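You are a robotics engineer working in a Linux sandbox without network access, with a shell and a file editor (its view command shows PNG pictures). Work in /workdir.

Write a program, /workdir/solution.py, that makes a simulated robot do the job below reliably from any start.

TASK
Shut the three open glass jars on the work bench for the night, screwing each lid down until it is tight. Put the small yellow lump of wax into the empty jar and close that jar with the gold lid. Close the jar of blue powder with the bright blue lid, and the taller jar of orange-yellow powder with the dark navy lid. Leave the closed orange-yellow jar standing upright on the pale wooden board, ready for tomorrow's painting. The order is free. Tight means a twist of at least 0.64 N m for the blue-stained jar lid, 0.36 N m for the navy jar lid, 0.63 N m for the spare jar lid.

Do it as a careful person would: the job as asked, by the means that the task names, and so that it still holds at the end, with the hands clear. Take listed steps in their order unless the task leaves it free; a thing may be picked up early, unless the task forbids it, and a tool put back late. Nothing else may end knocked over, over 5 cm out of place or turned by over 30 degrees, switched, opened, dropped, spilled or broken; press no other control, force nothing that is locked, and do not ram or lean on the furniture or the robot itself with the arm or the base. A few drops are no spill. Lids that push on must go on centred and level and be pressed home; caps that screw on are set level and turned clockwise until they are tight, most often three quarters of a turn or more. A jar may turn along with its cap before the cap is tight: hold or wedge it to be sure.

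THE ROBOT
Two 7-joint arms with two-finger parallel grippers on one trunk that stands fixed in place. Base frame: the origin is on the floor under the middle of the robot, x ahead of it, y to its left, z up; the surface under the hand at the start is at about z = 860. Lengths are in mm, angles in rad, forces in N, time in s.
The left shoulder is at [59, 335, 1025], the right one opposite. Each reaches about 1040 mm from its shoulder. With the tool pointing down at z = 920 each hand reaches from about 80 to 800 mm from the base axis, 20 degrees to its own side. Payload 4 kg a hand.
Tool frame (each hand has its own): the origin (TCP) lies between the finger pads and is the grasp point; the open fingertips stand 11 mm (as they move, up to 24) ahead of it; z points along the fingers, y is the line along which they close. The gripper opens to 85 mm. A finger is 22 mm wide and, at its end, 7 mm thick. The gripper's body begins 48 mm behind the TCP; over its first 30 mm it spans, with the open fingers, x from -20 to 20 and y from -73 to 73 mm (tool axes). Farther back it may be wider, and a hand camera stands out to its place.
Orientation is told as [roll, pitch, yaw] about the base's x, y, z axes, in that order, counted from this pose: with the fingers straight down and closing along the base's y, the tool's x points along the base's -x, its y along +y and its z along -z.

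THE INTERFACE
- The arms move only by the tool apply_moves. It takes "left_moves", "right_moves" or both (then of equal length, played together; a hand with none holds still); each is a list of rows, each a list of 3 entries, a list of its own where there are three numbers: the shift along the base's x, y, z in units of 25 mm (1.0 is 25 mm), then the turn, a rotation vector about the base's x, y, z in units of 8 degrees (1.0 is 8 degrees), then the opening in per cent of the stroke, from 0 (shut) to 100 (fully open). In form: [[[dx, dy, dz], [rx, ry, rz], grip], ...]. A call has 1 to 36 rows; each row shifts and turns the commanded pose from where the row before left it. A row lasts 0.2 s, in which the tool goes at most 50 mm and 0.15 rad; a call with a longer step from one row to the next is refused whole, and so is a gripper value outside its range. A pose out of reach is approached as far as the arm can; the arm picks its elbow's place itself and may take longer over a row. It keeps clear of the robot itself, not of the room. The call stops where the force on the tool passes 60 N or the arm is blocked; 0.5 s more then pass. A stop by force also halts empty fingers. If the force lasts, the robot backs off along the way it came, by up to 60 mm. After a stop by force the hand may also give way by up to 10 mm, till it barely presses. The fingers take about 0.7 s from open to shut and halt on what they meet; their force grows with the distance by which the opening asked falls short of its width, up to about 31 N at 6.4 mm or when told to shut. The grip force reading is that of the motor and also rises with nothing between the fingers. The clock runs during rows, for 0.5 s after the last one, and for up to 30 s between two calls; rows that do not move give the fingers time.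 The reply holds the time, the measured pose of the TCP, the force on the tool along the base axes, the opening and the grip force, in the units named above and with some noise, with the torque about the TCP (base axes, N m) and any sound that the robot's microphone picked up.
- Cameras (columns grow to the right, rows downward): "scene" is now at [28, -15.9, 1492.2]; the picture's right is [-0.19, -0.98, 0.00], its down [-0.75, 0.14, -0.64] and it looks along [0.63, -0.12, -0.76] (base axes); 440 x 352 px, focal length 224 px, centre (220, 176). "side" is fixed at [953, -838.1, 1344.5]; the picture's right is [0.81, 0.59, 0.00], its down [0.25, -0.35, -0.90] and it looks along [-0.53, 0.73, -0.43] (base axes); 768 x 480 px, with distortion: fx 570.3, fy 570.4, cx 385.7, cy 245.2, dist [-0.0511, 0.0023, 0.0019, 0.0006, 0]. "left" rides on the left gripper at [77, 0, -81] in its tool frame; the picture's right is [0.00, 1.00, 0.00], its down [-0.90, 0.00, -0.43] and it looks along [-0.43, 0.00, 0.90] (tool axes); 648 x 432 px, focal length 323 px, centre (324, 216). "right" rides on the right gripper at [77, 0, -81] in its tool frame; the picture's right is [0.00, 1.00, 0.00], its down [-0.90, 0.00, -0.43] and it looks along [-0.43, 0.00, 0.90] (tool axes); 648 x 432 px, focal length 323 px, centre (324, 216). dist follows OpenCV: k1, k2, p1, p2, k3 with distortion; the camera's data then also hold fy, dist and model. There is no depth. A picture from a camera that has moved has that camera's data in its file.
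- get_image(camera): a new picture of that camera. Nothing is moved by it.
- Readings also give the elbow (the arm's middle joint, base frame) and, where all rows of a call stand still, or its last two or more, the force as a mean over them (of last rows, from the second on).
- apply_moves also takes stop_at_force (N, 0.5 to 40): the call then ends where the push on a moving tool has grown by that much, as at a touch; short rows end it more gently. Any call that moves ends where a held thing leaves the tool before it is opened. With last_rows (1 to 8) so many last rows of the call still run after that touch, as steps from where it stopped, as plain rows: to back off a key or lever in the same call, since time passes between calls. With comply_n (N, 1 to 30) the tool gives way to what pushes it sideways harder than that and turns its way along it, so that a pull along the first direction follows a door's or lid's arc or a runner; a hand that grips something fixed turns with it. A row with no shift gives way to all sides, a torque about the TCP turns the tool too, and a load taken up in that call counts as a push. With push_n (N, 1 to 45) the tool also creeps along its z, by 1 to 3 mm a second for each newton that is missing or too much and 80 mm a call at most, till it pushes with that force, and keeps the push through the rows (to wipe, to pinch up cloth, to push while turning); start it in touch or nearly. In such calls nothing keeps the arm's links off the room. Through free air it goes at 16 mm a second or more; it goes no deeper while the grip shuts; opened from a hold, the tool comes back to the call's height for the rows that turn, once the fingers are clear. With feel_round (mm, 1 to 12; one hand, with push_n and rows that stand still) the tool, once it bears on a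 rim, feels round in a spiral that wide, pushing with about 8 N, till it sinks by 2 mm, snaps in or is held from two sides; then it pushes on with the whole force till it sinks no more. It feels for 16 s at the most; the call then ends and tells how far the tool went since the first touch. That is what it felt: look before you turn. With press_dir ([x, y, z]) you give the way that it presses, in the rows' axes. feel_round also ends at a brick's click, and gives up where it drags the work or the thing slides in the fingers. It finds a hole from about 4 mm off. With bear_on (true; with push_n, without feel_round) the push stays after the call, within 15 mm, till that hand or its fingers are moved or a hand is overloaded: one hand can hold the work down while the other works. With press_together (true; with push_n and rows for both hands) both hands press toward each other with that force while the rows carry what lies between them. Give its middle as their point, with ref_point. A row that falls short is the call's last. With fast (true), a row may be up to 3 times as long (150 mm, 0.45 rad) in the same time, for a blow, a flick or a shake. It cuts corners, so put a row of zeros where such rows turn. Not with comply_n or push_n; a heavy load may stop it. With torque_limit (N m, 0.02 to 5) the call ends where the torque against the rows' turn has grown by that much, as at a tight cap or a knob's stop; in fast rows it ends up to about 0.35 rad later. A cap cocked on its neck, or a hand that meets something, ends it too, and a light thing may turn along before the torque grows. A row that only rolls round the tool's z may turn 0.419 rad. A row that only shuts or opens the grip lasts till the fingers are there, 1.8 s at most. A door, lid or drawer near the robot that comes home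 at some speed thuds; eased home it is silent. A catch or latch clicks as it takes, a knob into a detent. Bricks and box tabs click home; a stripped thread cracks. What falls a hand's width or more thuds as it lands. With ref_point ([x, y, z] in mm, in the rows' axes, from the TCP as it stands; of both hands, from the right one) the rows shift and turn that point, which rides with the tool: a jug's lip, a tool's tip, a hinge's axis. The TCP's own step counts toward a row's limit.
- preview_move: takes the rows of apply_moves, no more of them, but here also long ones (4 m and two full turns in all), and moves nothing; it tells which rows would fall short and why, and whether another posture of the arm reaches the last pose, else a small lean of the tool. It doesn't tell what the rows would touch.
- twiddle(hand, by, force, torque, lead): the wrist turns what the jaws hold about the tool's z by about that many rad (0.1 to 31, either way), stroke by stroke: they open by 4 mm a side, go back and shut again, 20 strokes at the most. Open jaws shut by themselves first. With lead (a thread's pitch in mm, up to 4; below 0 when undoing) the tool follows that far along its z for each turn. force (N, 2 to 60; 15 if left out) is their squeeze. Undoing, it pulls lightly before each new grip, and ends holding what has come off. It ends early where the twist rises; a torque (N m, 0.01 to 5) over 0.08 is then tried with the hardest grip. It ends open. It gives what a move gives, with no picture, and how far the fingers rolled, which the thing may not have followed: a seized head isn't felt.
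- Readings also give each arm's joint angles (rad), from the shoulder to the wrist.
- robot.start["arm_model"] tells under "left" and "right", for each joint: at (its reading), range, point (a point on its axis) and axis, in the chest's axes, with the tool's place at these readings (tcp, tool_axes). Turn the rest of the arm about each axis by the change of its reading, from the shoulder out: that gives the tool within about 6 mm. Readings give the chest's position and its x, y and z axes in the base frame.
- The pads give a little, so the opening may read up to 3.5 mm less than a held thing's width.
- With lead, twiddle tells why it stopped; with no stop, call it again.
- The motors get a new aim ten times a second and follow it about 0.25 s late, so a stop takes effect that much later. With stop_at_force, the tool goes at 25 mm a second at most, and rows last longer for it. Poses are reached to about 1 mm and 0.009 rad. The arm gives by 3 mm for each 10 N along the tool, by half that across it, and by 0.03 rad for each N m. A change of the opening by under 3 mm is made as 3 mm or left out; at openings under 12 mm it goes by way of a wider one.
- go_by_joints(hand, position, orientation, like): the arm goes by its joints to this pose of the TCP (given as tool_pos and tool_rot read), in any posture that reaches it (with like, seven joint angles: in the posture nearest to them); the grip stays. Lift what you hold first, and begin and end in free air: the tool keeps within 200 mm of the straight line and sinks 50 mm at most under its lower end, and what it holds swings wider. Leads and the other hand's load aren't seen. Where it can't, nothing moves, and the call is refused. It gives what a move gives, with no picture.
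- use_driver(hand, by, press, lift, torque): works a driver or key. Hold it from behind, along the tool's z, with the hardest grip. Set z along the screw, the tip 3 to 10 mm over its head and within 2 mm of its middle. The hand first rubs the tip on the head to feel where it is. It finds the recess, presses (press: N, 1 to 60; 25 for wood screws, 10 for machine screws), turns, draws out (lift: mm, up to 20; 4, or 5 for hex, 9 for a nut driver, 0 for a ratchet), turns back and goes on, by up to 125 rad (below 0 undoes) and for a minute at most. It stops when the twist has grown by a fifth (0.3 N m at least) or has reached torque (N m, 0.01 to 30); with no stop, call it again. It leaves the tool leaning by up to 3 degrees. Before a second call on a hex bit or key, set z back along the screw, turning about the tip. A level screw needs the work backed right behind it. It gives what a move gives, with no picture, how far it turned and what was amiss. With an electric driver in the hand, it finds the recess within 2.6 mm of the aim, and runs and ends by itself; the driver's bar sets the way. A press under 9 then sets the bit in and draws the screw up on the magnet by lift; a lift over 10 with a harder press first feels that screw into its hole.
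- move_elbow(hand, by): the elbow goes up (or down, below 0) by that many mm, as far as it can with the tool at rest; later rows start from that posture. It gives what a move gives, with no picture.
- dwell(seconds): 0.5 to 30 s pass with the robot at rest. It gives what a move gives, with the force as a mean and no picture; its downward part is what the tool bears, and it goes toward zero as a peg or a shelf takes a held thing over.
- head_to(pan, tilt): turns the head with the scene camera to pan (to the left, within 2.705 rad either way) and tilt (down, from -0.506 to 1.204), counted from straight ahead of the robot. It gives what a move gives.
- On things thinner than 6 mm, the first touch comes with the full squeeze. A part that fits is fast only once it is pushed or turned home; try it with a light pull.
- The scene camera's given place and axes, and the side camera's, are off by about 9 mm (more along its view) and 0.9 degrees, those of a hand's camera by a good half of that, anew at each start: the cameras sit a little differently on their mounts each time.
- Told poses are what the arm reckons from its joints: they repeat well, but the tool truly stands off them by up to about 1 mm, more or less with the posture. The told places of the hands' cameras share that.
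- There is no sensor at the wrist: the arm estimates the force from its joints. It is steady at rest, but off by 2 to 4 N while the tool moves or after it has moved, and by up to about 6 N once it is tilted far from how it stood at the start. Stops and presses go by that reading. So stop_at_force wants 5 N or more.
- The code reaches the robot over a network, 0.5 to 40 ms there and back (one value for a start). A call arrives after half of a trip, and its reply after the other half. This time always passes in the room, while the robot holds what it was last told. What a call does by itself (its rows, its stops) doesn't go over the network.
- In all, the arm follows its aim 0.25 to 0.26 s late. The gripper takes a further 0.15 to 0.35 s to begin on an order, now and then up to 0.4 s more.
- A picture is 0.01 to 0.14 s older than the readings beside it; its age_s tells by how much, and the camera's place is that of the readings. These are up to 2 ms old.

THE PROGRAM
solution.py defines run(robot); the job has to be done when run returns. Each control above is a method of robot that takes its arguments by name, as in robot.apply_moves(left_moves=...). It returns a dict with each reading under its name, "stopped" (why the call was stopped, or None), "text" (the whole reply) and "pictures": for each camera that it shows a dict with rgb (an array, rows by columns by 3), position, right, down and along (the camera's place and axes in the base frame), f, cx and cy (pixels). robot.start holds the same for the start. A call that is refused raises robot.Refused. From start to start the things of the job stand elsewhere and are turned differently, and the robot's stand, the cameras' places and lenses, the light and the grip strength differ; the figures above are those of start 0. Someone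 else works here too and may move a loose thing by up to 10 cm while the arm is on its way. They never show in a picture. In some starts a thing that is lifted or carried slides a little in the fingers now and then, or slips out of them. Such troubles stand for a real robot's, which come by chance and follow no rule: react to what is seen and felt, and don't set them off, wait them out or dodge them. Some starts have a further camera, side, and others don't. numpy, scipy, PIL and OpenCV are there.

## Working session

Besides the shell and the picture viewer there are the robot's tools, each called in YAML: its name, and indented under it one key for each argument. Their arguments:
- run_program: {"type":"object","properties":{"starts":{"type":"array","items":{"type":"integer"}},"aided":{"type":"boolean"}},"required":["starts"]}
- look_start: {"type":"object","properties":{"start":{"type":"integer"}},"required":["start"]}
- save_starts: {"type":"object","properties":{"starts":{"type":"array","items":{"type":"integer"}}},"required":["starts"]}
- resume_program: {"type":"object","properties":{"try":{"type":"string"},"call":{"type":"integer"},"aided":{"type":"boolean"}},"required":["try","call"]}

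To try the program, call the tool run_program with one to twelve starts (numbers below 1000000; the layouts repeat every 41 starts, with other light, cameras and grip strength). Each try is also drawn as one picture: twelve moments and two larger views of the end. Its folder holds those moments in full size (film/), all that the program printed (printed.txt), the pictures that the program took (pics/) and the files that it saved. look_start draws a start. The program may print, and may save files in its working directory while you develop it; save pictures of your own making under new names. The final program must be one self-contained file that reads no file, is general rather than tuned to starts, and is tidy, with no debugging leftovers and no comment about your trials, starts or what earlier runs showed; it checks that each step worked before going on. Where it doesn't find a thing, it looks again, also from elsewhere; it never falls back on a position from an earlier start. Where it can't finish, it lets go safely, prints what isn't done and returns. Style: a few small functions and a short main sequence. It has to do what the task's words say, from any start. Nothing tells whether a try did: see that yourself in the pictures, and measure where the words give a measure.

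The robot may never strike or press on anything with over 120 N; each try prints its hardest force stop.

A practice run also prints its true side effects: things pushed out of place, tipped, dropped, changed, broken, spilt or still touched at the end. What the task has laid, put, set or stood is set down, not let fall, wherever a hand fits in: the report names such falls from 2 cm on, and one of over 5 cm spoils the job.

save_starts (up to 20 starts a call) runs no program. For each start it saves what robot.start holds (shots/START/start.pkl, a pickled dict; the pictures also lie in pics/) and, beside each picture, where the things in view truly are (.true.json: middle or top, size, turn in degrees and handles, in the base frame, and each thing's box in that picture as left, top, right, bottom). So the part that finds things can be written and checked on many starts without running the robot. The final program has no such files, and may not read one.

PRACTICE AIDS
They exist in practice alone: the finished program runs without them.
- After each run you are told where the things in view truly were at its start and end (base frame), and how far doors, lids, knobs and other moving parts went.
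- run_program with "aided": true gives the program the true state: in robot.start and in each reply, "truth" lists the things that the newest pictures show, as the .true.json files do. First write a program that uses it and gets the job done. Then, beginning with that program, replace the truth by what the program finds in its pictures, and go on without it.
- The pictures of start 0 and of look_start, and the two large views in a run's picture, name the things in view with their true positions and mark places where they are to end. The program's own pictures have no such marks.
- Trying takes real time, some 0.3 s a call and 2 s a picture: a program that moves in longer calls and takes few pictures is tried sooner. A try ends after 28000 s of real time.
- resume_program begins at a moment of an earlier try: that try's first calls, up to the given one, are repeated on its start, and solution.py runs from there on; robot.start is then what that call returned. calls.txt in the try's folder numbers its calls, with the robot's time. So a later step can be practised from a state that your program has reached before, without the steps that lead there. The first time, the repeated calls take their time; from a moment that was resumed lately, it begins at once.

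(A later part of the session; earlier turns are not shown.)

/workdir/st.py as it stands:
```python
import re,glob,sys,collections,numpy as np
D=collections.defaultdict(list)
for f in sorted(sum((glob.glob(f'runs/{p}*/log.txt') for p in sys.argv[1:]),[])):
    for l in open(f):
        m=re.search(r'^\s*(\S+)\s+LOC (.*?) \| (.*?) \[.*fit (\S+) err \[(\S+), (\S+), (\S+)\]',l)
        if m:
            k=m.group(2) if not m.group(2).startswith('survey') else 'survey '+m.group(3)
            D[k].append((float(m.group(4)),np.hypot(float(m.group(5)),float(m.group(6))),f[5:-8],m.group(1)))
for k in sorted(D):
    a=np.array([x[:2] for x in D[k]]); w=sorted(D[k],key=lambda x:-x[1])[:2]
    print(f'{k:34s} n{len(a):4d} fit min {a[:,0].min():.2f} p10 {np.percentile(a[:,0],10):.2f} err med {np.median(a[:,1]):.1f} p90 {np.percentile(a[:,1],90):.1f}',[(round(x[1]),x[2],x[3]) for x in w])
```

run_program:
  starts: [24,25,26,27,28,29,87,42]
  aided: true

```text
start 24: the program ran to its end; ended at 655 s after 336 calls; force stops 0; side effects: none; picture: runs/024_start24/film.png
truly, at the start (base frame, mm): wax lump middle [333.0, -241.0, 865.0], turned -113.0 degrees; spare jar middle [592.0, 118.0, 903.0], turned 166.0 degrees; blue pigment jar middle [686.0, 225.0, 903.0], turned 110.0 degrees; ochre pigment jar middle [760.0, -215.0, 918.0], turned -171.0 degrees; birch painting panel middle [586.0, -390.0, 869.0], turned -61.0 degrees; spare jar lid middle [430.0, 250.0, 865.0], turned -90.0 degrees; navy jar lid middle [490.0, 0.0, 865.0], turned -90.0 degrees; blue-stained jar lid middle [530.0, 300.0, 865.0], turned -90.0 degrees; white tissue middle [647.0, -124.0, 861.0], its own corners [[618.0, -50.0, 861.0], [577.0, -162.0, 860.0], [675.0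, -198.0, 860.0], [716.0, -86.0, 862.0]], 100% lying open; lilac tissue middle [649.0, -103.0, 860.0], its own corners [[627.0, -26.0, 860.0], [576.0, -134.0, 860.0], [671.0, -179.0, 860.0], [722.0, -71.0, 860.0]], 100% lying open
truly, at the end (base frame, mm): wax lump middle [599.0, 119.0, 870.0], turned -114.0 degrees; spare jar middle [593.0, 118.0, 903.0], turned 164.0 degrees; blue pigment jar middle [686.0, 226.0, 903.0], turned 95.0 degrees; ochre pigment jar middle [590.0, -394.0, 936.0], turned -173.0 degrees; birch painting panel middle [586.0, -390.0, 869.0], turned -61.0 degrees; navy jar lid middle [590.0, -394.0, 991.0], turned 177.0 degrees; batch stamp middle [530.0, -570.0, 899.0], turned -90.0 degrees; recipe card middle [380.0, -630.0, 860.0], its own corners [[338.0, -569.0, 860.0], [347.0, -696.0, 860.0], [422.0, -691.0, 860.0], [413.0, -564.0, 860.0]], 100% lying open; spare jar lid middle [593.0, 118.0, 943.0], turned 176.0 degrees; blue-stained jar lid middle [686.0, 226.0, 943.0], turned 179.0 degrees; weighing dish middle [450.0, 690.0, 875.0], turned -90.0 degrees
truly, parts that move: right hot plate heat dial turns from 210 (shut) to 0 (open) degrees: 210 at the start, 210 to 210 on the way, 210 at the end
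527 While trying to put the blue jar back: the blue jar slid down in the fingers.

start 25: the program ran to its end; ended at 661 s after 319 calls; force stops 0; side effects: none; picture: runs/024_start25/film.png
truly, at the start (base frame, mm): wax lump middle [517.0, -72.0, 865.0], turned -83.0 degrees; spare jar middle [710.0, 146.0, 903.0], turned 92.0 degrees; blue pigment jar middle [575.0, 237.0, 903.0], turned 27.0 degrees; ochre pigment jar middle [599.0, -147.0, 918.0], turned 74.0 degrees; birch painting panel middle [436.0, -371.0, 869.0], turned 24.0 degrees; navy jar lid middle [490.0, 50.0, 865.0], turned -90.0 degrees; spare jar lid middle [430.0, 300.0, 865.0], turned -90.0 degrees; white tissue middle [647.0, -74.0, 861.0], its own corners [[618.0, 0.0, 861.0], [577.0, -112.0, 860.0], [675.0, -148.0, 860.0], [716.0, -36.0, 862.0]], 100% lying open; lilac tissue middle [649.0, -53.0, 860.0], its own corners [[627.0, 24.0, 860.0], [576.0, -85.0, 860.0], [671.0, -129.0, 860.0], [722.0, -21.0, 860.0]], 100% lying open; pencil middle [671.0, 8.0, 863.0], turned 157.0 degrees; blue-stained jar lid middle [530.0, 350.0, 865.0], turned -90.0 degrees
truly, at the end (base frame, mm): wax lump middle [706.0, 161.0, 870.0], turned -31.0 degrees; spare jar middle [711.0, 145.0, 903.0], turned 90.0 degrees; blue pigment jar middle [574.0, 237.0, 903.0], turned 27.0 degrees; ochre pigment jar middle [434.0, -373.0, 936.0], turned 74.0 degrees; birch painting panel middle [436.0, -371.0, 869.0], turned 24.0 degrees; navy jar lid middle [434.0, -373.0, 991.0], turned 142.0 degrees; blue-stained jar lid middle [574.0, 237.0, 943.0], turned 162.0 degrees; batch stamp middle [530.0, -520.0, 899.0], turned -90.0 degrees; recipe card middle [380.0, -580.0,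 860.0], its own corners [[338.0, -519.0, 860.0], [346.0, -646.0, 860.0], [422.0, -641.0, 860.0], [413.0, -514.0, 860.0]], 100% lying open
truly, parts that move: right hot plate heat dial turns from 210 (shut) to 0 (open) degrees: 210 at the start, 210 to 210 on the way, 210 at the end
297 While trying to put the wax into the empty jar: the wax slipped out of the fingers.

start 26: the program ran to its end; ended at 554 s after 292 calls; force stops 0; side effects: none; picture: runs/024_start26/film.png
truly, at the start (base frame, mm): wax lump middle [323.0, -2.0, 865.0], turned -150.0 degrees; spare jar middle [428.0, 133.0, 903.0], turned -10.0 degrees; blue pigment jar middle [635.0, 259.0, 903.0], turned 139.0 degrees; ochre pigment jar middle [867.0, -144.0, 918.0], turned 88.0 degrees; birch painting panel middle [721.0, -384.0, 869.0], turned 120.0 degrees; spare jar lid middle [430.0, 250.0, 865.0], turned -90.0 degrees; navy jar lid middle [490.0, 0.0, 865.0], turned -90.0 degrees; blue-stained jar lid middle [530.0, 300.0, 865.0], turned -90.0 degrees; white tissue middle [647.0, -124.0, 861.0], its own corners [[618.0, -50.0, 861.0], [577.0, -162.0, 860.0], [675.0, -198.0, 860.0], [716.0, -86.0, 862.0]], 100% lying open; lilac tissue middle [649.0, -103.0, 860.0], its own corners [[627.0, -26.0, 860.0], [576.0, -135.0, 860.0], [671.0, -179.0, 860.0], [722.0, -71.0, 860.0]], 100% lying open
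truly, at the end (base frame, mm): wax lump middle [411.0, 143.0, 869.0], turned -91.0 degrees; spare jar middle [428.0, 132.0, 903.0], turned -21.0 degrees; blue pigment jar middle [637.0, 260.0, 903.0], turned 140.0 degrees; ochre pigment jar middle [724.0, -386.0, 936.0], turned 89.0 degrees; birch painting panel middle [721.0, -384.0, 869.0], turned 120.0 degrees; spare jar lid middle [428.0, 132.0, 943.0], turned 172.0 degrees; batch stamp middle [530.0, -570.0, 899.0], turned -90.0 degrees; blue-stained jar lid middle [637.0, 260.0, 943.0], turned -176.0 degrees; navy jar lid middle [724.0, -386.0, 991.0], turned -170.0 degrees; recipe card middle [380.0, -630.0, 860.0], its own corners [[338.0, -569.0, 860.0], [346.0, -696.0, 860.0], [422.0, -691.0, 860.0], [413.0, -564.0, 860.0]], 100% lying open; weighing dish middle [450.0, 690.0, 875.0], turned -90.0 degrees
truly, parts that move: right hot plate heat dial turns from 210 (shut) to 0 (open) degrees: 210 at the start, 210 to 210 on the way, 210 at the end

start 27: the program ran to its end; ended at 562 s after 283 calls; force stops 0; side effects: none; picture: runs/024_start27/film.png
truly, at the start (base frame, mm): wax lump middle [513.0, -185.0, 865.0], turned 169.0 degrees; spare jar middle [457.0, 167.0, 903.0], turned -29.0 degrees; blue pigment jar middle [831.0, 386.0, 903.0], turned -60.0 degrees; ochre pigment jar middle [731.0, 211.0, 918.0], turned -82.0 degrees; birch painting panel middle [825.0, -236.0, 869.0], turned 169.0 degrees; spare jar lid middle [480.0, 300.0, 865.0], turned -90.0 degrees; blue-stained jar lid middle [580.0, 350.0, 865.0], turned -90.0 degrees; navy jar lid middle [540.0, 50.0, 865.0], turned -90.0 degrees
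truly, at the end (base frame, mm): wax lump middle [436.0, 162.0, 869.0], turned 32.0 degrees; spare jar middle [456.0, 167.0, 903.0], turned -29.0 degrees; blue pigment jar middle [833.0, 386.0, 903.0], turned -60.0 degrees; ochre pigment jar middle [831.0, -239.0, 936.0], turned -89.0 degrees; birch painting panel middle [825.0, -236.0, 869.0], turned 169.0 degrees; spare jar lid middle [456.0, 167.0, 943.0], turned -179.0 degrees; recipe card middle [430.0, -580.0, 860.0], its own corners [[388.0, -519.0, 860.0], [396.0, -646.0, 860.0], [472.0, -641.0, 860.0], [463.0, -514.0, 860.0]], 100% lying open; batch stamp middle [580.0, -520.0, 899.0], turned -90.0 degrees
truly, parts that move: right hot plate heat dial turns from 210 (shut) to 0 (open) degrees: 210 at the start, 210 to 210 on the way, 210 at the end; left hot plate heat dial turns from 210 (shut) to 0 (open) degrees: 210 at the start, 210 to 210 on the way, 210 at the end

start 28: the program ran to its end; ended at 575 s after 315 calls; force stops 0; side effects: none; picture: runs/024_start28/film.png
truly, at the start (base frame, mm): wax lump middle [492.0, -55.0, 865.0], turned -176.0 degrees; spare jar middle [727.0, 255.0, 903.0], turned 163.0 degrees; blue pigment jar middle [767.0, 134.0, 903.0], turned 38.0 degrees; ochre pigment jar middle [801.0, -254.0, 918.0], turned 36.0 degrees; birch painting panel middle [550.0, -337.0, 869.0], turned -116.0 degrees; navy jar lid middle [540.0, 0.0, 865.0], turned -90.0 degrees; spare jar lid middle [480.0, 250.0, 865.0], turned -90.0 degrees; white tissue middle [697.0, -124.0, 861.0], its own corners [[668.0, -50.0, 861.0], [627.0, -162.0, 860.0], [725.0, -198.0, 860.0], [766.0, -86.0, 862.0]], 100% lying open; lilac tissue middle [699.0, -103.0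, 860.0], its own corners [[677.0, -26.0, 860.0], [626.0, -135.0, 860.0], [721.0, -179.0, 860.0], [772.0, -71.0, 860.0]], 100% lying open; blue-stained jar lid middle [580.0, 300.0, 865.0], turned -90.0 degrees
truly, at the end (base frame, mm): wax lump middle [724.0, 267.0, 870.0], turned 168.0 degrees; spare jar middle [727.0, 256.0, 903.0], turned 152.0 degrees; blue pigment jar middle [768.0, 134.0, 903.0], turned 37.0 degrees; ochre pigment jar middle [552.0, -336.0, 936.0], turned 36.0 degrees; birch painting panel middle [550.0, -337.0, 869.0], turned -116.0 degrees; navy jar lid middle [552.0, -336.0, 991.0], turned 176.0 degrees; batch stamp middle [580.0, -570.0, 899.0], turned -90.0 degrees; recipe card middle [430.0, -630.0, 860.0], its own corners [[388.0, -569.0, 860.0], [396.0, -696.0, 860.0], [472.0, -691.0, 860.0], [463.0, -564.0, 860.0]], 100% lying open
truly, parts that move: right hot plate heat dial turns from 210 (shut) to 0 (open) degrees: 210 at the start, 210 to 210 on the way, 210 at the end

start 29: the program ran to its end; ended at 632 s after 328 calls; force stops 0; side effects: none; picture: runs/024_start29/film.png
truly, at the start (base frame, mm): wax lump middle [257.0, -266.0, 865.0], turned -111.0 degrees; spare jar middle [482.0, 128.0, 903.0], turned 144.0 degrees; blue pigment jar middle [626.0, 244.0, 903.0], turned 79.0 degrees; ochre pigment jar middle [627.0, 29.0, 918.0], turned -104.0 degrees; birch painting panel middle [402.0, -395.0, 869.0], turned -123.0 degrees; navy jar lid middle [440.0, -50.0, 865.0], turned -90.0 degrees; spare jar lid middle [380.0, 200.0, 865.0], turned -90.0 degrees; blue-stained jar lid middle [480.0, 250.0, 865.0], turned -90.0 degrees; lilac tissue middle [599.0, -153.0, 860.0],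 its own corners [[577.0, -76.0, 860.0], [526.0, -185.0, 860.0], [621.0, -229.0, 860.0], [672.0, -121.0, 860.0]], 100% lying open; white tissue middle [597.0, -174.0, 861.0], its own corners [[568.0, -100.0, 861.0], [527.0, -212.0, 860.0], [625.0, -248.0, 860.0], [666.0, -136.0, 862.0]], 100% lying open; pencil middle [621.0, -92.0, 863.0], turned 157.0 degrees; pigment spoon middle [600.0, 325.0, 867.0], turned 5.0 degrees
truly, at the end (base frame, mm): wax lump middle [483.0, 127.0, 872.0], turned -111.0 degrees; spare jar middle [482.0, 127.0, 903.0], turned 141.0 degrees; blue pigment jar middle [626.0, 241.0, 903.0], turned 74.0 degrees; ochre pigment jar middle [407.0, -390.0, 936.0], turned -117.0 degrees; birch painting panel middle [402.0, -395.0, 869.0], turned -123.0 degrees; navy jar lid middle [407.0, -390.0, 991.0], turned 168.0 degrees; spare jar lid middle [482.0, 127.0, 943.0], turned 176.0 degrees; blue-stained jar lid middle [626.0, 241.0, 943.0], turned 145.0 degrees; batch stamp middle [480.0, -620.0, 899.0], turned -90.0 degrees; weighing dish middle [400.0, 640.0, 875.0], turned -90.0 degrees; granite grinding slab middle [615.0, 485.0, 870.0], turned -87.0 degrees; pigment spoon middle [600.0, 325.0, 867.0], turned 5.0 degrees; porcelain muller middle [535.0, 660.0, 911.0], turned -90.0 degrees; recipe card middle [330.0, -680.0, 860.0], its own corners [[288.0, -619.0, 860.0], [296.0, -746.0, 860.0], [372.0, -741.0, 860.0], [363.0, -614.0, 860.0]], 100% lying open
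truly, parts that move: right hot plate heat dial turns from 210 (shut) to 0 (open) degrees: 210 at the start, 210 to 210 on the way, 210 at the end; left hot plate heat dial turns from 210 (shut) to 0 (open) degrees: 210 at the start, 210 to 210 on the way, 210 at the end
223 While trying to stand the orange-yellow jar on the board: the orange-yellow jar slid down in the fingers.

start 87: the program ran to its end; ended at 715 s after 342 calls; force stops 0; side effects: spare jar was pushed out of place; picture: runs/024_start87/film.png
truly, at the start (base frame, mm): wax lump middle [375.0, -183.0, 865.0], turned -44.0 degrees; spare jar middle [559.0, 110.0, 903.0], turned -6.0 degrees; blue pigment jar middle [862.0, 281.0, 903.0], turned 24.0 degrees; ochre pigment jar middle [698.0, -94.0, 918.0], turned 75.0 degrees; birch painting panel middle [518.0, -388.0, 869.0], turned -3.0 degrees; navy jar lid middle [340.0, 50.0, 865.0], turned -90.0 degrees; white tissue middle [497.0, -74.0, 861.0], its own corners [[468.0, 0.0, 861.0], [427.0, -112.0, 860.0], [525.0, -148.0, 860.0], [566.0, -36.0, 862.0]], 100% lying open; lilac tissue middle [499.0, -53.0, 860.0], its own corners [[477.0, 24.0, 860.0], [426.0, -85.0, 860.0], [521.0, -129.0, 860.0], [572.0, -21.0, 860.0]], 100% lying open; pencil middle [521.0, 8.0, 863.0], turned 157.0 degrees; spare jar lid middle [280.0, 300.0, 865.0], turned -90.0 degrees; blue-stained jar lid middle [380.0, 350.0, 865.0], turned -90.0 degrees; tin of yellow wax middle [711.0, 8.0, 918.0], turned -90.0 degrees
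truly, at the end (base frame, mm): wax lump middle [530.0, 214.0, 869.0], turned 163.0 degrees; spare jar middle [515.0, 224.0, 903.0], turned 77.0 degrees; blue pigment jar middle [863.0, 280.0, 903.0], turned 14.0 degrees; ochre pigment jar middle [526.0, -386.0, 936.0], turned 73.0 degrees; birch painting panel middle [518.0, -388.0, 869.0], turned -3.0 degrees; navy jar lid middle [526.0, -386.0, 991.0], turned 178.0 degrees; batch stamp middle [380.0, -520.0, 899.0], turned -90.0 degrees; spare jar lid middle [515.0, 224.0, 943.0], turned -179.0 degrees; pigment spoon middle [500.0, 425.0, 867.0], turned 5.0 degrees; sponge middle [530.0, -520.0, 876.0]; granite grinding slab middle [515.0, 585.0, 870.0], turned -87.0 degrees; recipe card middle [230.0, -580.0, 860.0], its own corners [[188.0, -519.0, 860.0], [196.0, -646.0, 860.0], [272.0, -641.0, 860.0], [263.0, -514.0, 860.0]], 100% lying open; right hot plate heat dial middle [699.0, 475.0, 903.0], turned to 210.0 degrees (shut 210.0, open 0.0)
truly, parts that move: right hot plate heat dial turns from 210 (shut) to 0 (open) degrees: 210 at the start, 210 to 210 on the way, 210 at the end; timer dial turns from 0 (shut) to 355 (open) degrees: 0 at the start, 0 to 0 on the way, 0 at the end
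153 While trying to close the orange-yellow jar: the right hand did not get through (stopped in row 17 (right hand): the force on the tool changed by as much as was asked; the commanded pose now lies on the row's line, as far along as the tool got).

start 42: the program ran to its end; ended at 562 s after 296 calls; force stops 0; side effects: none; picture: runs/024_start42/film.png
truly, at the start (base frame, mm): wax lump middle [260.0, 54.0, 865.0], turned 26.0 degrees; spare jar middle [558.0, 211.0, 903.0], turned 28.0 degrees; blue pigment jar middle [905.0, 222.0, 903.0], turned 136.0 degrees; ochre pigment jar middle [539.0, 94.0, 918.0], turned -55.0 degrees; birch painting panel middle [749.0, -323.0, 869.0], turned 3.0 degrees; spare jar lid middle [330.0, 250.0, 865.0], turned -90.0 degrees; blue-stained jar lid middle [430.0, 300.0, 865.0], turned -90.0 degrees; navy jar lid middle [390.0, 0.0, 865.0], turned -90.0 degrees; lilac tissue middle [549.0, -103.0, 860.0], its own corners [[527.0, -26.0, 860.0], [476.0, -135.0, 860.0], [571.0, -179.0, 860.0], [622.0, -71.0, 860.0]], 100% lying open; white tissue middle [547.0, -124.0, 861.0], its own corners [[518.0, -50.0, 861.0], [477.0, -162.0, 860.0], [575.0, -198.0, 860.0], [616.0, -86.0, 862.0]], 100% lying open; pencil middle [571.0, -42.0, 863.0], turned 157.0 degrees; pigment spoon middle [550.0, 375.0, 867.0], turned 5.0 degrees; typed paper slip middle [680.0, 110.0, 860.0], its own corners [[684.0, 126.0, 860.0], [671.0, 95.0, 860.0], [676.0, 93.0, 860.0], [689.0, 124.0, 860.0]], 100% lying open; granite grinding slab middle [565.0, 535.0, 870.0], turned -87.0 degrees
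truly, at the end (base frame, mm): wax lump middle [552.0, 206.0, 870.0], turned 18.0 degrees; spare jar middle [559.0, 205.0, 903.0], turned 11.0 degrees; blue pigment jar middle [901.0, 223.0, 903.0], turned 124.0 degrees; ochre pigment jar middle [755.0, -326.0, 936.0], turned -54.0 degrees; birch painting panel middle [749.0, -323.0, 869.0], turned 3.0 degrees; batch stamp middle [430.0, -570.0, 899.0], turned -90.0 degrees; spare jar lid middle [559.0, 205.0, 943.0], turned 174.0 degrees; pigment spoon middle [550.0, 375.0, 867.0], turned 5.0 degrees; granite grinding slab middle [565.0, 535.0, 870.0], turned -87.0 degrees; recipe card middle [280.0, -630.0, 860.0], its own corners [[238.0, -569.0, 860.0], [246.0, -696.0, 860.0], [322.0, -691.0, 860.0], [313.0, -564.0, 860.0]], 100% lying open; sponge middle [580.0, -570.0, 876.0]; weighing dish middle [350.0, 690.0, 875.0], turned -90.0 degrees; navy jar lid middle [755.0, -326.0, 991.0], turned -174.0 degrees; porcelain muller middle [485.0, 710.0, 911.0], turned -90.0 degrees
truly, parts that move: right hot plate heat dial turns from 210 (shut) to 0 (open) degrees: 210 at the start, 210 to 210 on the way, 210 at the end; left hot plate heat dial turns from 210 (shut) to 0 (open) degrees: 210 at the start, 210 to 210 on the way, 210 at the end; timer dial turns from 0 (shut) to 355 (open) degrees: 0 at the start, 0 to 0 on the way, 0 at the end
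```

```bash
cd /workdir; cat lg.sh; grep -n "~" runs/024_start87/log.txt | head -40; ./lg.sh runs/024_start87 85 175 220
```

```text
#!/bin/bash
# lg.sh run t0 t1
awk -v a=$2 -v b=$3 '$1+0>=a && $1+0<=b' runs/$1/log.txt | sed -E 's/ G [0-9.-]+//; s/ q \[[^]]*\]//; s/the force on the tool changed.*/TOUCH/; s/; the commanded.*//' | cut -c1-${4:-210}
33: 127.3    ~ ochre pigment jar [698.0, -94.0, 918.0] -> [698.0, -94.0, 943.0] 75.0 0
35: 129.1    ~ ochre pigment jar [698.0, -94.0, 943.0] -> [584.0, -65.0, 944.0] 75.0 0
37: 133.7    ~ spare jar [559.0, 110.0, 903.0] -> [515.0, 225.0, 903.0] 78.0 0
38: 133.7    ~ ochre pigment jar [584.0, -65.0, 944.0] -> [582.0, 291.0, 944.0] 75.0 0
40: 134.5    ~ ochre pigment jar [582.0, 291.0, 944.0] -> [580.0, 291.0, 938.0] 75.0 0
42: 136.9    ~ ochre pigment jar [580.0, 291.0, 938.0] -> [580.0, 290.0, 918.0] 75.0 0
87: 280.9    ~ ochre pigment jar [580.0, 290.0, 918.0] -> [579.0, 290.0, 943.0] 75.0 0
89: 282.4    ~ ochre pigment jar [579.0, 290.0, 943.0] -> [639.0, 216.0, 942.0] 75.0 0
91: 283.9    ~ ochre pigment jar [639.0, 216.0, 942.0] -> [600.0, 130.0, 944.0] 76.0 0
93: 284.6    ~ ochre pigment jar [600.0, 130.0, 944.0] -> [599.0, 129.0, 936.0] 75.0 0
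95: 286.9    ~ ochre pigment jar [599.0, 129.0, 936.0] -> [599.0, 129.0, 918.0] 75.0 1
107: 309.0    ~ ochre pigment jar [598.0, 129.0, 918.0] -> [601.0, 127.0, 918.0] 74.0 0
117: 326.3    ~ navy jar lid [340.0, 50.0, 865.0] -> [339.0, 51.0, 890.0] -90.0 0
119: 328.4    ~ navy jar lid [339.0, 51.0, 890.0] -> [351.0, 157.0, 1001.0] -90.0 0
121: 331.3    ~ navy jar lid [351.0, 157.0, 1001.0] -> [600.0, 127.0, 1001.0] -91.0 1
123: 332.1    ~ navy jar lid [600.0, 127.0, 1001.0] -> [600.0, 126.0, 997.0] -91.0 1
126: 333.2    ~ navy jar lid [600.0, 126.0, 996.0] -> [601.0, 128.0, 986.0] -91.0 0
131: 336.9    ~ navy jar lid [601.0, 127.0, 986.0] -> [601.0, 127.0, 976.0] -91.0 0
180: 397.0    ~ ochre pigment jar [601.0, 127.0, 918.0] -> [600.0, 128.0, 943.0] 73.0 1
181: 397.0    ~ navy jar lid [601.0, 127.0, 973.0] -> [601.0, 127.0, 998.0] 179.0 1
183: 398.3    ~ ochre pigment jar [600.0, 128.0, 943.0] -> [591.0, 50.0, 961.0] 73.0 1
184: 398.3    ~ navy jar lid [601.0, 127.0, 998.0] -> [591.0, 49.0, 1016.0] 179.0 1
186: 403.1    ~ ochre pigment jar [591.0, 50.0, 961.0] -> [525.0, -387.0, 961.0] 73.0 0
187: 403.1    ~ navy jar lid [591.0, 49.0, 1016.0] -> [525.0, -387.0, 1016.0] 178.0 0
189: 403.8    ~ ochre pigment jar [525.0, -387.0, 961.0] -> [526.0, -387.0, 957.0] 73.0 0
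190: 403.8    ~ navy jar lid [525.0, -387.0, 1016.0] -> [526.0, -387.0, 1012.0] 178.0 0
192: 406.3    ~ ochre pigment jar [526.0, -387.0, 957.0] -> [526.0, -387.0, 936.0] 73.0 0
193: 406.3    ~ navy jar lid [526.0, -387.0, 1012.0] -> [526.0, -387.0, 991.0] 178.0 0
214: 438.8    ~ wax lump [376.0, -183.0, 865.0] -> [376.0, -184.0, 891.0] -46.0 3
216: 441.5    ~ wax lump [376.0, -184.0, 891.0] -> [378.0, 12.0, 1002.0] -46.0 3
218: 444.0    ~ wax lump [378.0, 12.0, 1002.0] -> [476.0, 178.0, 1004.0] -46.0 3
220: 444.7    ~ wax lump [476.0, 178.0, 1004.0] -> [476.0, 178.0, 998.0] -46.0 3
223: 446.2    ~ wax lump [476.0, 178.0, 998.0] -> [515.0, 223.0, 968.0] -46.0 3
225: 447.1    ~ wax lump [515.0, 223.0, 968.0] -> [515.0, 224.0, 955.0] -46.0 3
227: 450.2    ~ wax lump [515.0, 224.0, 955.0] -> [515.0, 223.0, 918.0] -46.0 3
229: 451.7    ~ wax lump [515.0, 223.0, 918.0] -> [531.0, 215.0, 869.0] 164.0 156
253: 494.8    ~ spare jar lid [280.0, 300.0, 865.0] -> [280.0, 300.0, 891.0] -90.0 0
255: 496.4    ~ spare jar lid [280.0, 300.0, 891.0] -> [314.0, 289.0, 972.0] -89.0 0
257: 498.9    ~ spare jar lid [314.0, 289.0, 972.0] -> [515.0, 224.0, 971.0] -87.0 0
259: 499.6    ~ spare jar lid [515.0, 224.0, 971.0] -> [513.0, 224.0, 966.0] -88.0 0awk: fatal: cannot open file `runs/runs/024_start87/log.txt' for reading: No such file or directory
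```

View /workdir/runs/024_start87/film.png

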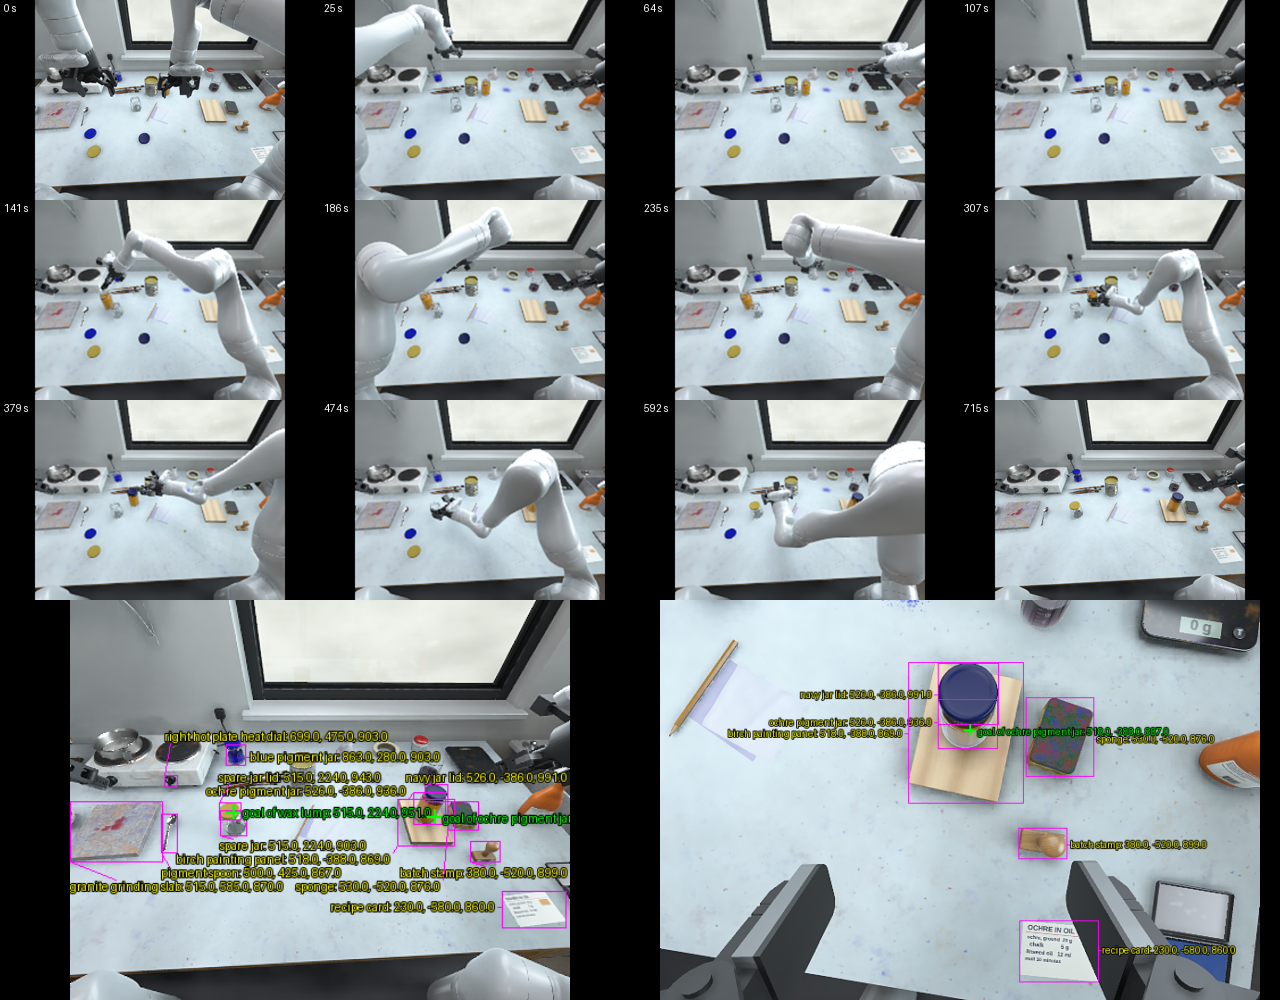

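```bash
cd /workdir; ./lg.sh 024_start87 85 160 200; grep -h "LOC survey" runs/024_*/log.txt | awk '{print}' | grep -i "empty jar"; python st.py 02 | tail -30
```

```text
  88.4 r go_by 0 [430.1, -120.3, 1169.5] [85.0, 45.0] gap 85.3 F [0.0, 1.4, 0.2] 
  99.1 r go_by 0 [400.3, -199.5, 1109.7] [-70.0, 15.0] gap 85.3 F [0.3, 0.8, -1.7] 
 107.0 r go_by 0 [370.4, -399.7, 1200.2] [10.0, 28.0] gap 85.3 F [0.7, 0.8, 1.2] 
 107.0   LOC survey | board [523.7, -392.2, 860.0] fit 0.74 err [5.7, -4.2, 0.0]
 107.0   LOC survey | orange-yellow jar [698.5, -94.5, 860.0] fit 0.78 err [0.5, -0.5, 0.0]
 107.0   LOC survey | blue jar [865.0, 281.4, 860.0] fit 0.61 err [3.0, 0.4, 0.0]
 107.0   LOC survey | empty jar [559.8, 110.1, 860.0] fit 0.83 err [0.8, 0.1, 0.0]
 107.0   LOC survey | navy lid [340.5, 49.6, 860.0] fit 0.91 err [0.5, -0.4, 0.0]
 107.0   LOC survey | bright blue lid [380.3, 349.8, 860.0] fit 0.88 err [0.3, -0.2, 0.0]
 107.0   LOC survey | gold lid [280.4, 299.7, 860.0] fit 0.89 err [0.4, -0.3, 0.0]
 107.0   LOC survey | wax [376.9, -182.7, 860.0] fit 0.72 err [1.9, 0.3, 0.0]
 119.0 r go_by 0 [691.6, -135.2, 1069.6] [80.0, 42.0] gap 85.3 F [0.6, 2.1, 0.8] 
 119.0   LOC spot orange-yellow jar | orange-yellow jar [698.0, -94.3, 860.0] fit 0.98 err [-0.0, -0.3, 0.0]
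 120.3 r apply 2 [692.8, -119.1, 1013.8] [80.0, 42.0] gap 85.3 F [0.2, 0.7, 0.0] 
 120.3   LOC spot orange-yellow jar | orange-yellow jar [698.0, -94.3, 860.0] fit 0.9 err [0.0, -0.3, 0.0]
 124.0 r apply 15 [697.7, -98.0, 942.6] [80.0, 42.0] gap 85.3 F [0.5, 1.8, 0.9] 
 126.2 r apply 3 [697.2, -98.3, 943.1] [80.0, 42.0] gap 66.3 F [0.1, 1.8, 2.1] 
 127.3 r apply 2 [697.3, -98.5, 967.9] [80.0, 42.0] gap 66.3 F [0.6, 1.8, -1.3] 
 127.3    ~ ochre pigment jar [698.0, -94.0, 918.0] -> [698.0, -94.0, 943.0] 75.0 0
 129.1 r apply 6 [583.6, -69.7, 968.9] [80.0, 42.0] gap 66.3 F [-0.2, 0.4, -1.6] 
 129.1    ~ ochre pigment jar [698.0, -94.0, 943.0] -> [584.0, -65.0, 944.0] 75.0 0
 133.7 r apply 17 [581.7, 286.9, 969.4] [80.0, 42.0] gap 66.3 F [-1.2, -0.7, -3.2] 
 133.7    ~ spare jar [559.0, 110.0, 903.0] -> [515.0, 225.0, 903.0] 78.0 0
 133.7    ~ ochre pigment jar [584.0, -65.0, 944.0] -> [582.0, 291.0, 944.0] 75.0 0
 134.5 r apply 1 [579.2, 287.3, 962.7] [80.0, 42.0] gap 66.3 F [0.0, 0.6, -2.4] 
 134.5    ~ ochre pigment jar [582.0, 291.0, 944.0] -> [580.0, 291.0, 938.0] 75.0 0
 136.9 r apply 20 [579.6, 286.4, 943.3] [80.0, 42.0] gap 66.3 F [0.4, 0.3, -0.5] stopped in row 10 (right hand): TOUCH
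 136.9    ~ ochre pigment jar [580.0, 291.0, 938.0] -> [580.0, 290.0, 918.0] 75.0 0
 138.4 r apply 3 [579.5, 286.8, 943.1] [80.0, 42.0] gap 84.8 F [0.0, 0.4, 0.8] 
 140.3 r apply 3 [574.9, 266.9, 1012.8] [80.0, 42.0] gap 84.8 F [0.6, 0.2, -0.4] 
 141.2 r apply 2 [571.8, 249.4, 1069.7] [80.0, 42.0] gap 84.8 F [1.1, 1.5, 0.2] 
 141.2   LOC spot orange-yellow jar | orange-yellow jar [580.3, 290.4, 860.0] fit 1.11 err [0.3, 0.4, 0.0]
 147.9 r go_by 0 [500.4, 269.2, 1070.2] [15.0, 77.0] gap 84.8 F [0.3, 2.4, -1.2] 
 147.9   LOC spot orange-yellow jar | orange-yellow jar [580.3, 290.5, 860.0] fit 0.92 err [0.3, 0.5, 0.0]
 149.1 r apply 3 [536.9, 279.2, 1008.1] [15.0, 77.0] gap 84.8 F [0.1, 1.7, -0.6] 
 149.1   LOC spot orange-yellow jar | orange-yellow jar [579.7, 290.5, 860.0] fit 0.86 err [-0.3, 0.5, 0.0]
 153.4 r apply 17 [573.6, 289.6, 952.1] [15.0, 77.0] gap 84.8 F [0.2, 2.5, -1.5] stopped in row 17 (right hand): TOUCH
 153.4 PRINT While trying to close the orange-yellow jar: the right hand did not get through (stopped in row 17 (right hand): TOUCH
 154.5 r apply 3 [532.5, 278.2, 1021.6] [15.0, 77.0] gap 84.8 F [0.0, 1.4, -0.6] 
 155.6 r apply 2 [504.3, 271.1, 1070.1] [15.0, 77.0] gap 84.8 F [1.2, 1.2, -0.8] 
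 106.7   LOC survey | empty jar [592.4, 118.4, 860.0] fit 0.78 err [0.4, 0.4, 0.0]
 622.0   LOC survey | empty jar [592.6, 117.4, 860.0] fit 0.9 err [-0.4, -0.6, 0.0]
 107.2   LOC survey | empty jar [710.2, 145.2, 860.0] fit 0.75 err [0.2, -0.8, 0.0]
 407.0   LOC survey | empty jar [520.4, 109.2, 860.0] fit 0.81 err [0.4, 0.2, 0.0]
 106.8   LOC survey | empty jar [427.4, 133.2, 860.0] fit 0.75 err [-0.6, 0.2, 0.0]
 106.9   LOC survey | empty jar [459.6, 164.9, 860.0] fit 0.77 err [2.6, -2.1, 0.0]
 107.7   LOC survey | empty jar [728.8, 255.2, 860.0] fit 0.73 err [1.8, 0.2, 0.0]
 106.8   LOC survey | empty jar [481.2, 127.1, 860.0] fit 0.84 err [-0.8, -0.9, 0.0]
 335.3   LOC survey | empty jar [481.6, 127.6, 860.0] fit 0.79 err [-0.4, -0.4, 0.0]
 107.2   LOC survey | empty jar [558.6, 211.6, 860.0] fit 0.74 err [0.6, 0.6, 0.0]
 107.0   LOC survey | empty jar [559.8, 110.1, 860.0] fit 0.83 err [0.8, 0.1, 0.0]
 262.3   LOC survey | empty jar [515.1, 225.4, 860.0] fit 0.66 err [0.1, 0.4, 0.0]
last bright blue lid               n   4 fit min 0.68 p10 0.76 err med 3.6 p90 4.0 [(4, '021_start8', '482.6'), (4, '021_start4', '455.7')]
last empty jar                     n  11 fit min 0.76 p10 0.77 err med 0.9 p90 3.4 [(4, '021_start8', '273.7'), (3, '021_start8', '344.7')]
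last empty jar capped              n   1 fit min 0.89 p10 0.89 err med 1.8 p90 1.8 [(2, '021_start8', '440.6')]
last gold lid                      n   2 fit min 0.92 p10 0.92 err med 3.2 p90 3.9 [(4, '021_start8', '358.7'), (2, '021_start4', '330.2')]
last navy lid                      n   4 fit min 0.93 p10 0.93 err med 2.3 p90 3.4 [(4, '021_start8', '164.2'), (3, '021_start5', '166.6')]
last orange-yellow jar             n   8 fit min 0.68 p10 0.70 err med 1.3 p90 2.7 [(3, '021_start8', '153.6'), (3, '021_start5', '153.4')]
last orange-yellow jar capped      n   4 fit min 0.78 p10 0.81 err med 1.3 p90 1.9 [(2, '021_start8', '233.5'), (1, '021_start4', '226.9')]
last wax                           n   4 fit min 0.70 p10 0.75 err med 1.3 p90 2.3 [(3, '021_start5', '285.3'), (1, '021_start6', '264.7')]
rim blue jar                       n  32 fit min 0.83 p10 0.88 err med 1.0 p90 1.8 [(5, '023_start18', '441.6'), (2, '021_start8', '470.1')]
rim empty jar                      n  41 fit min 0.79 p10 0.88 err med 1.1 p90 1.9 [(3, '021_start8', '346.6'), (3, '022_start14', '822.8')]
rim orange-yellow jar              n  36 fit min 0.79 p10 0.85 err med 1.5 p90 3.3 [(5, '020_start48', '273.1'), (4, '022_start14', '341.0')]
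spot blue jar                      n 143 fit min 0.56 p10 0.82 err med 1.3 p90 2.9 [(12, '022_start14', '969.2'), (8, '022_start14', '985.9')]
spot blue jar capped               n 113 fit min 0.26 p10 0.89 err med 1.4 p90 2.5 [(4, '022_start46', '563.8'), (4, '022_start46', '543.6')]
spot board                         n 100 fit min 0.39 p10 0.43 err med 5.7 p90 10.3 [(19, '020_start48', '1094.2'), (18, '022_start10', '701.3')]
spot bright blue lid               n  72 fit min 0.71 p10 0.94 err med 1.5 p90 3.4 [(5, '022_start12', '464.0'), (5, '022_start47', '440.9')]
spot empty jar                     n 178 fit min 0.49 p10 0.82 err med 1.2 p90 2.4 [(3, '023_start18', '318.3'), (3, '023_start18', '319.8')]
spot empty jar capped              n  96 fit min 0.27 p10 0.93 err med 1.5 p90 2.4 [(5, '022_start9', '546.7'), (4, '022_start9', '798.9')]
spot gold lid                      n  72 fit min 0.91 p10 0.94 err med 1.4 p90 3.0 [(6, '022_start46', '357.6'), (5, '022_start46', '352.6')]
spot navy lid                      n  78 fit min 0.87 p10 0.92 err med 1.5 p90 2.8 [(6, '022_start46', '164.1'), (4, '022_start46', '160.7')]
spot orange-yellow jar             n 182 fit min 0.65 p10 0.86 err med 1.0 p90 2.3 [(4, '022_start47', '148.8'), (3, '020_start48', '258.1')]
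spot orange-yellow jar capped      n 211 fit min 0.46 p10 0.90 err med 1.1 p90 2.0 [(4, '022_start46', '236.0'), (4, '022_start46', '237.0')]
spot wax                           n 106 fit min 0.52 p10 0.72 err med 1.4 p90 3.1 [(4, '024_start27', '306.6'), (4, '022_start12', '285.8')]
survey blue jar                    n  66 fit min 0.59 p10 0.63 err med 1.4 p90 3.0 [(6, '024_start27', '106.9'), (4, '022_start14', '801.7')]
survey board                       n  66 fit min 0.40 p10 0.44 err med 5.9 p90 9.7 [(12, '021_start6', '107.0'), (12, '022_start47', '106.7')]
survey bright blue lid             n  62 fit min 0.59 p10 0.76 err med 1.0 p90 1.8 [(3, '024_start27', '106.9'), (3, '022_start46', '106.3')]
survey empty jar                   n  66 fit min 0.50 p10 0.64 err med 1.0 p90 2.4 [(3, '024_start27', '106.9'), (3, '020_start48', '230.9')]
survey gold lid                    n  55 fit min 0.54 p10 0.69 err med 1.0 p90 1.8 [(3, '024_start27', '106.9'), (2, '022_start46', '106.3')]
survey navy lid                    n  39 fit min 0.65 p10 0.75 err med 0.8 p90 1.6 [(2, '024_start27', '106.9'), (2, '023_start22', '106.6')]
survey orange-yellow jar           n  66 fit min 0.44 p10 0.58 err med 1.1 p90 2.5 [(3, '023_start17', '107.2'), (3, '020_start3', '691.6')]
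survey wax                         n  47 fit min 0.44 p10 0.56 err med 1.3 p90 2.4 [(482, '022_start9', '107.0'), (4, '023_start18', '106.7')]
```

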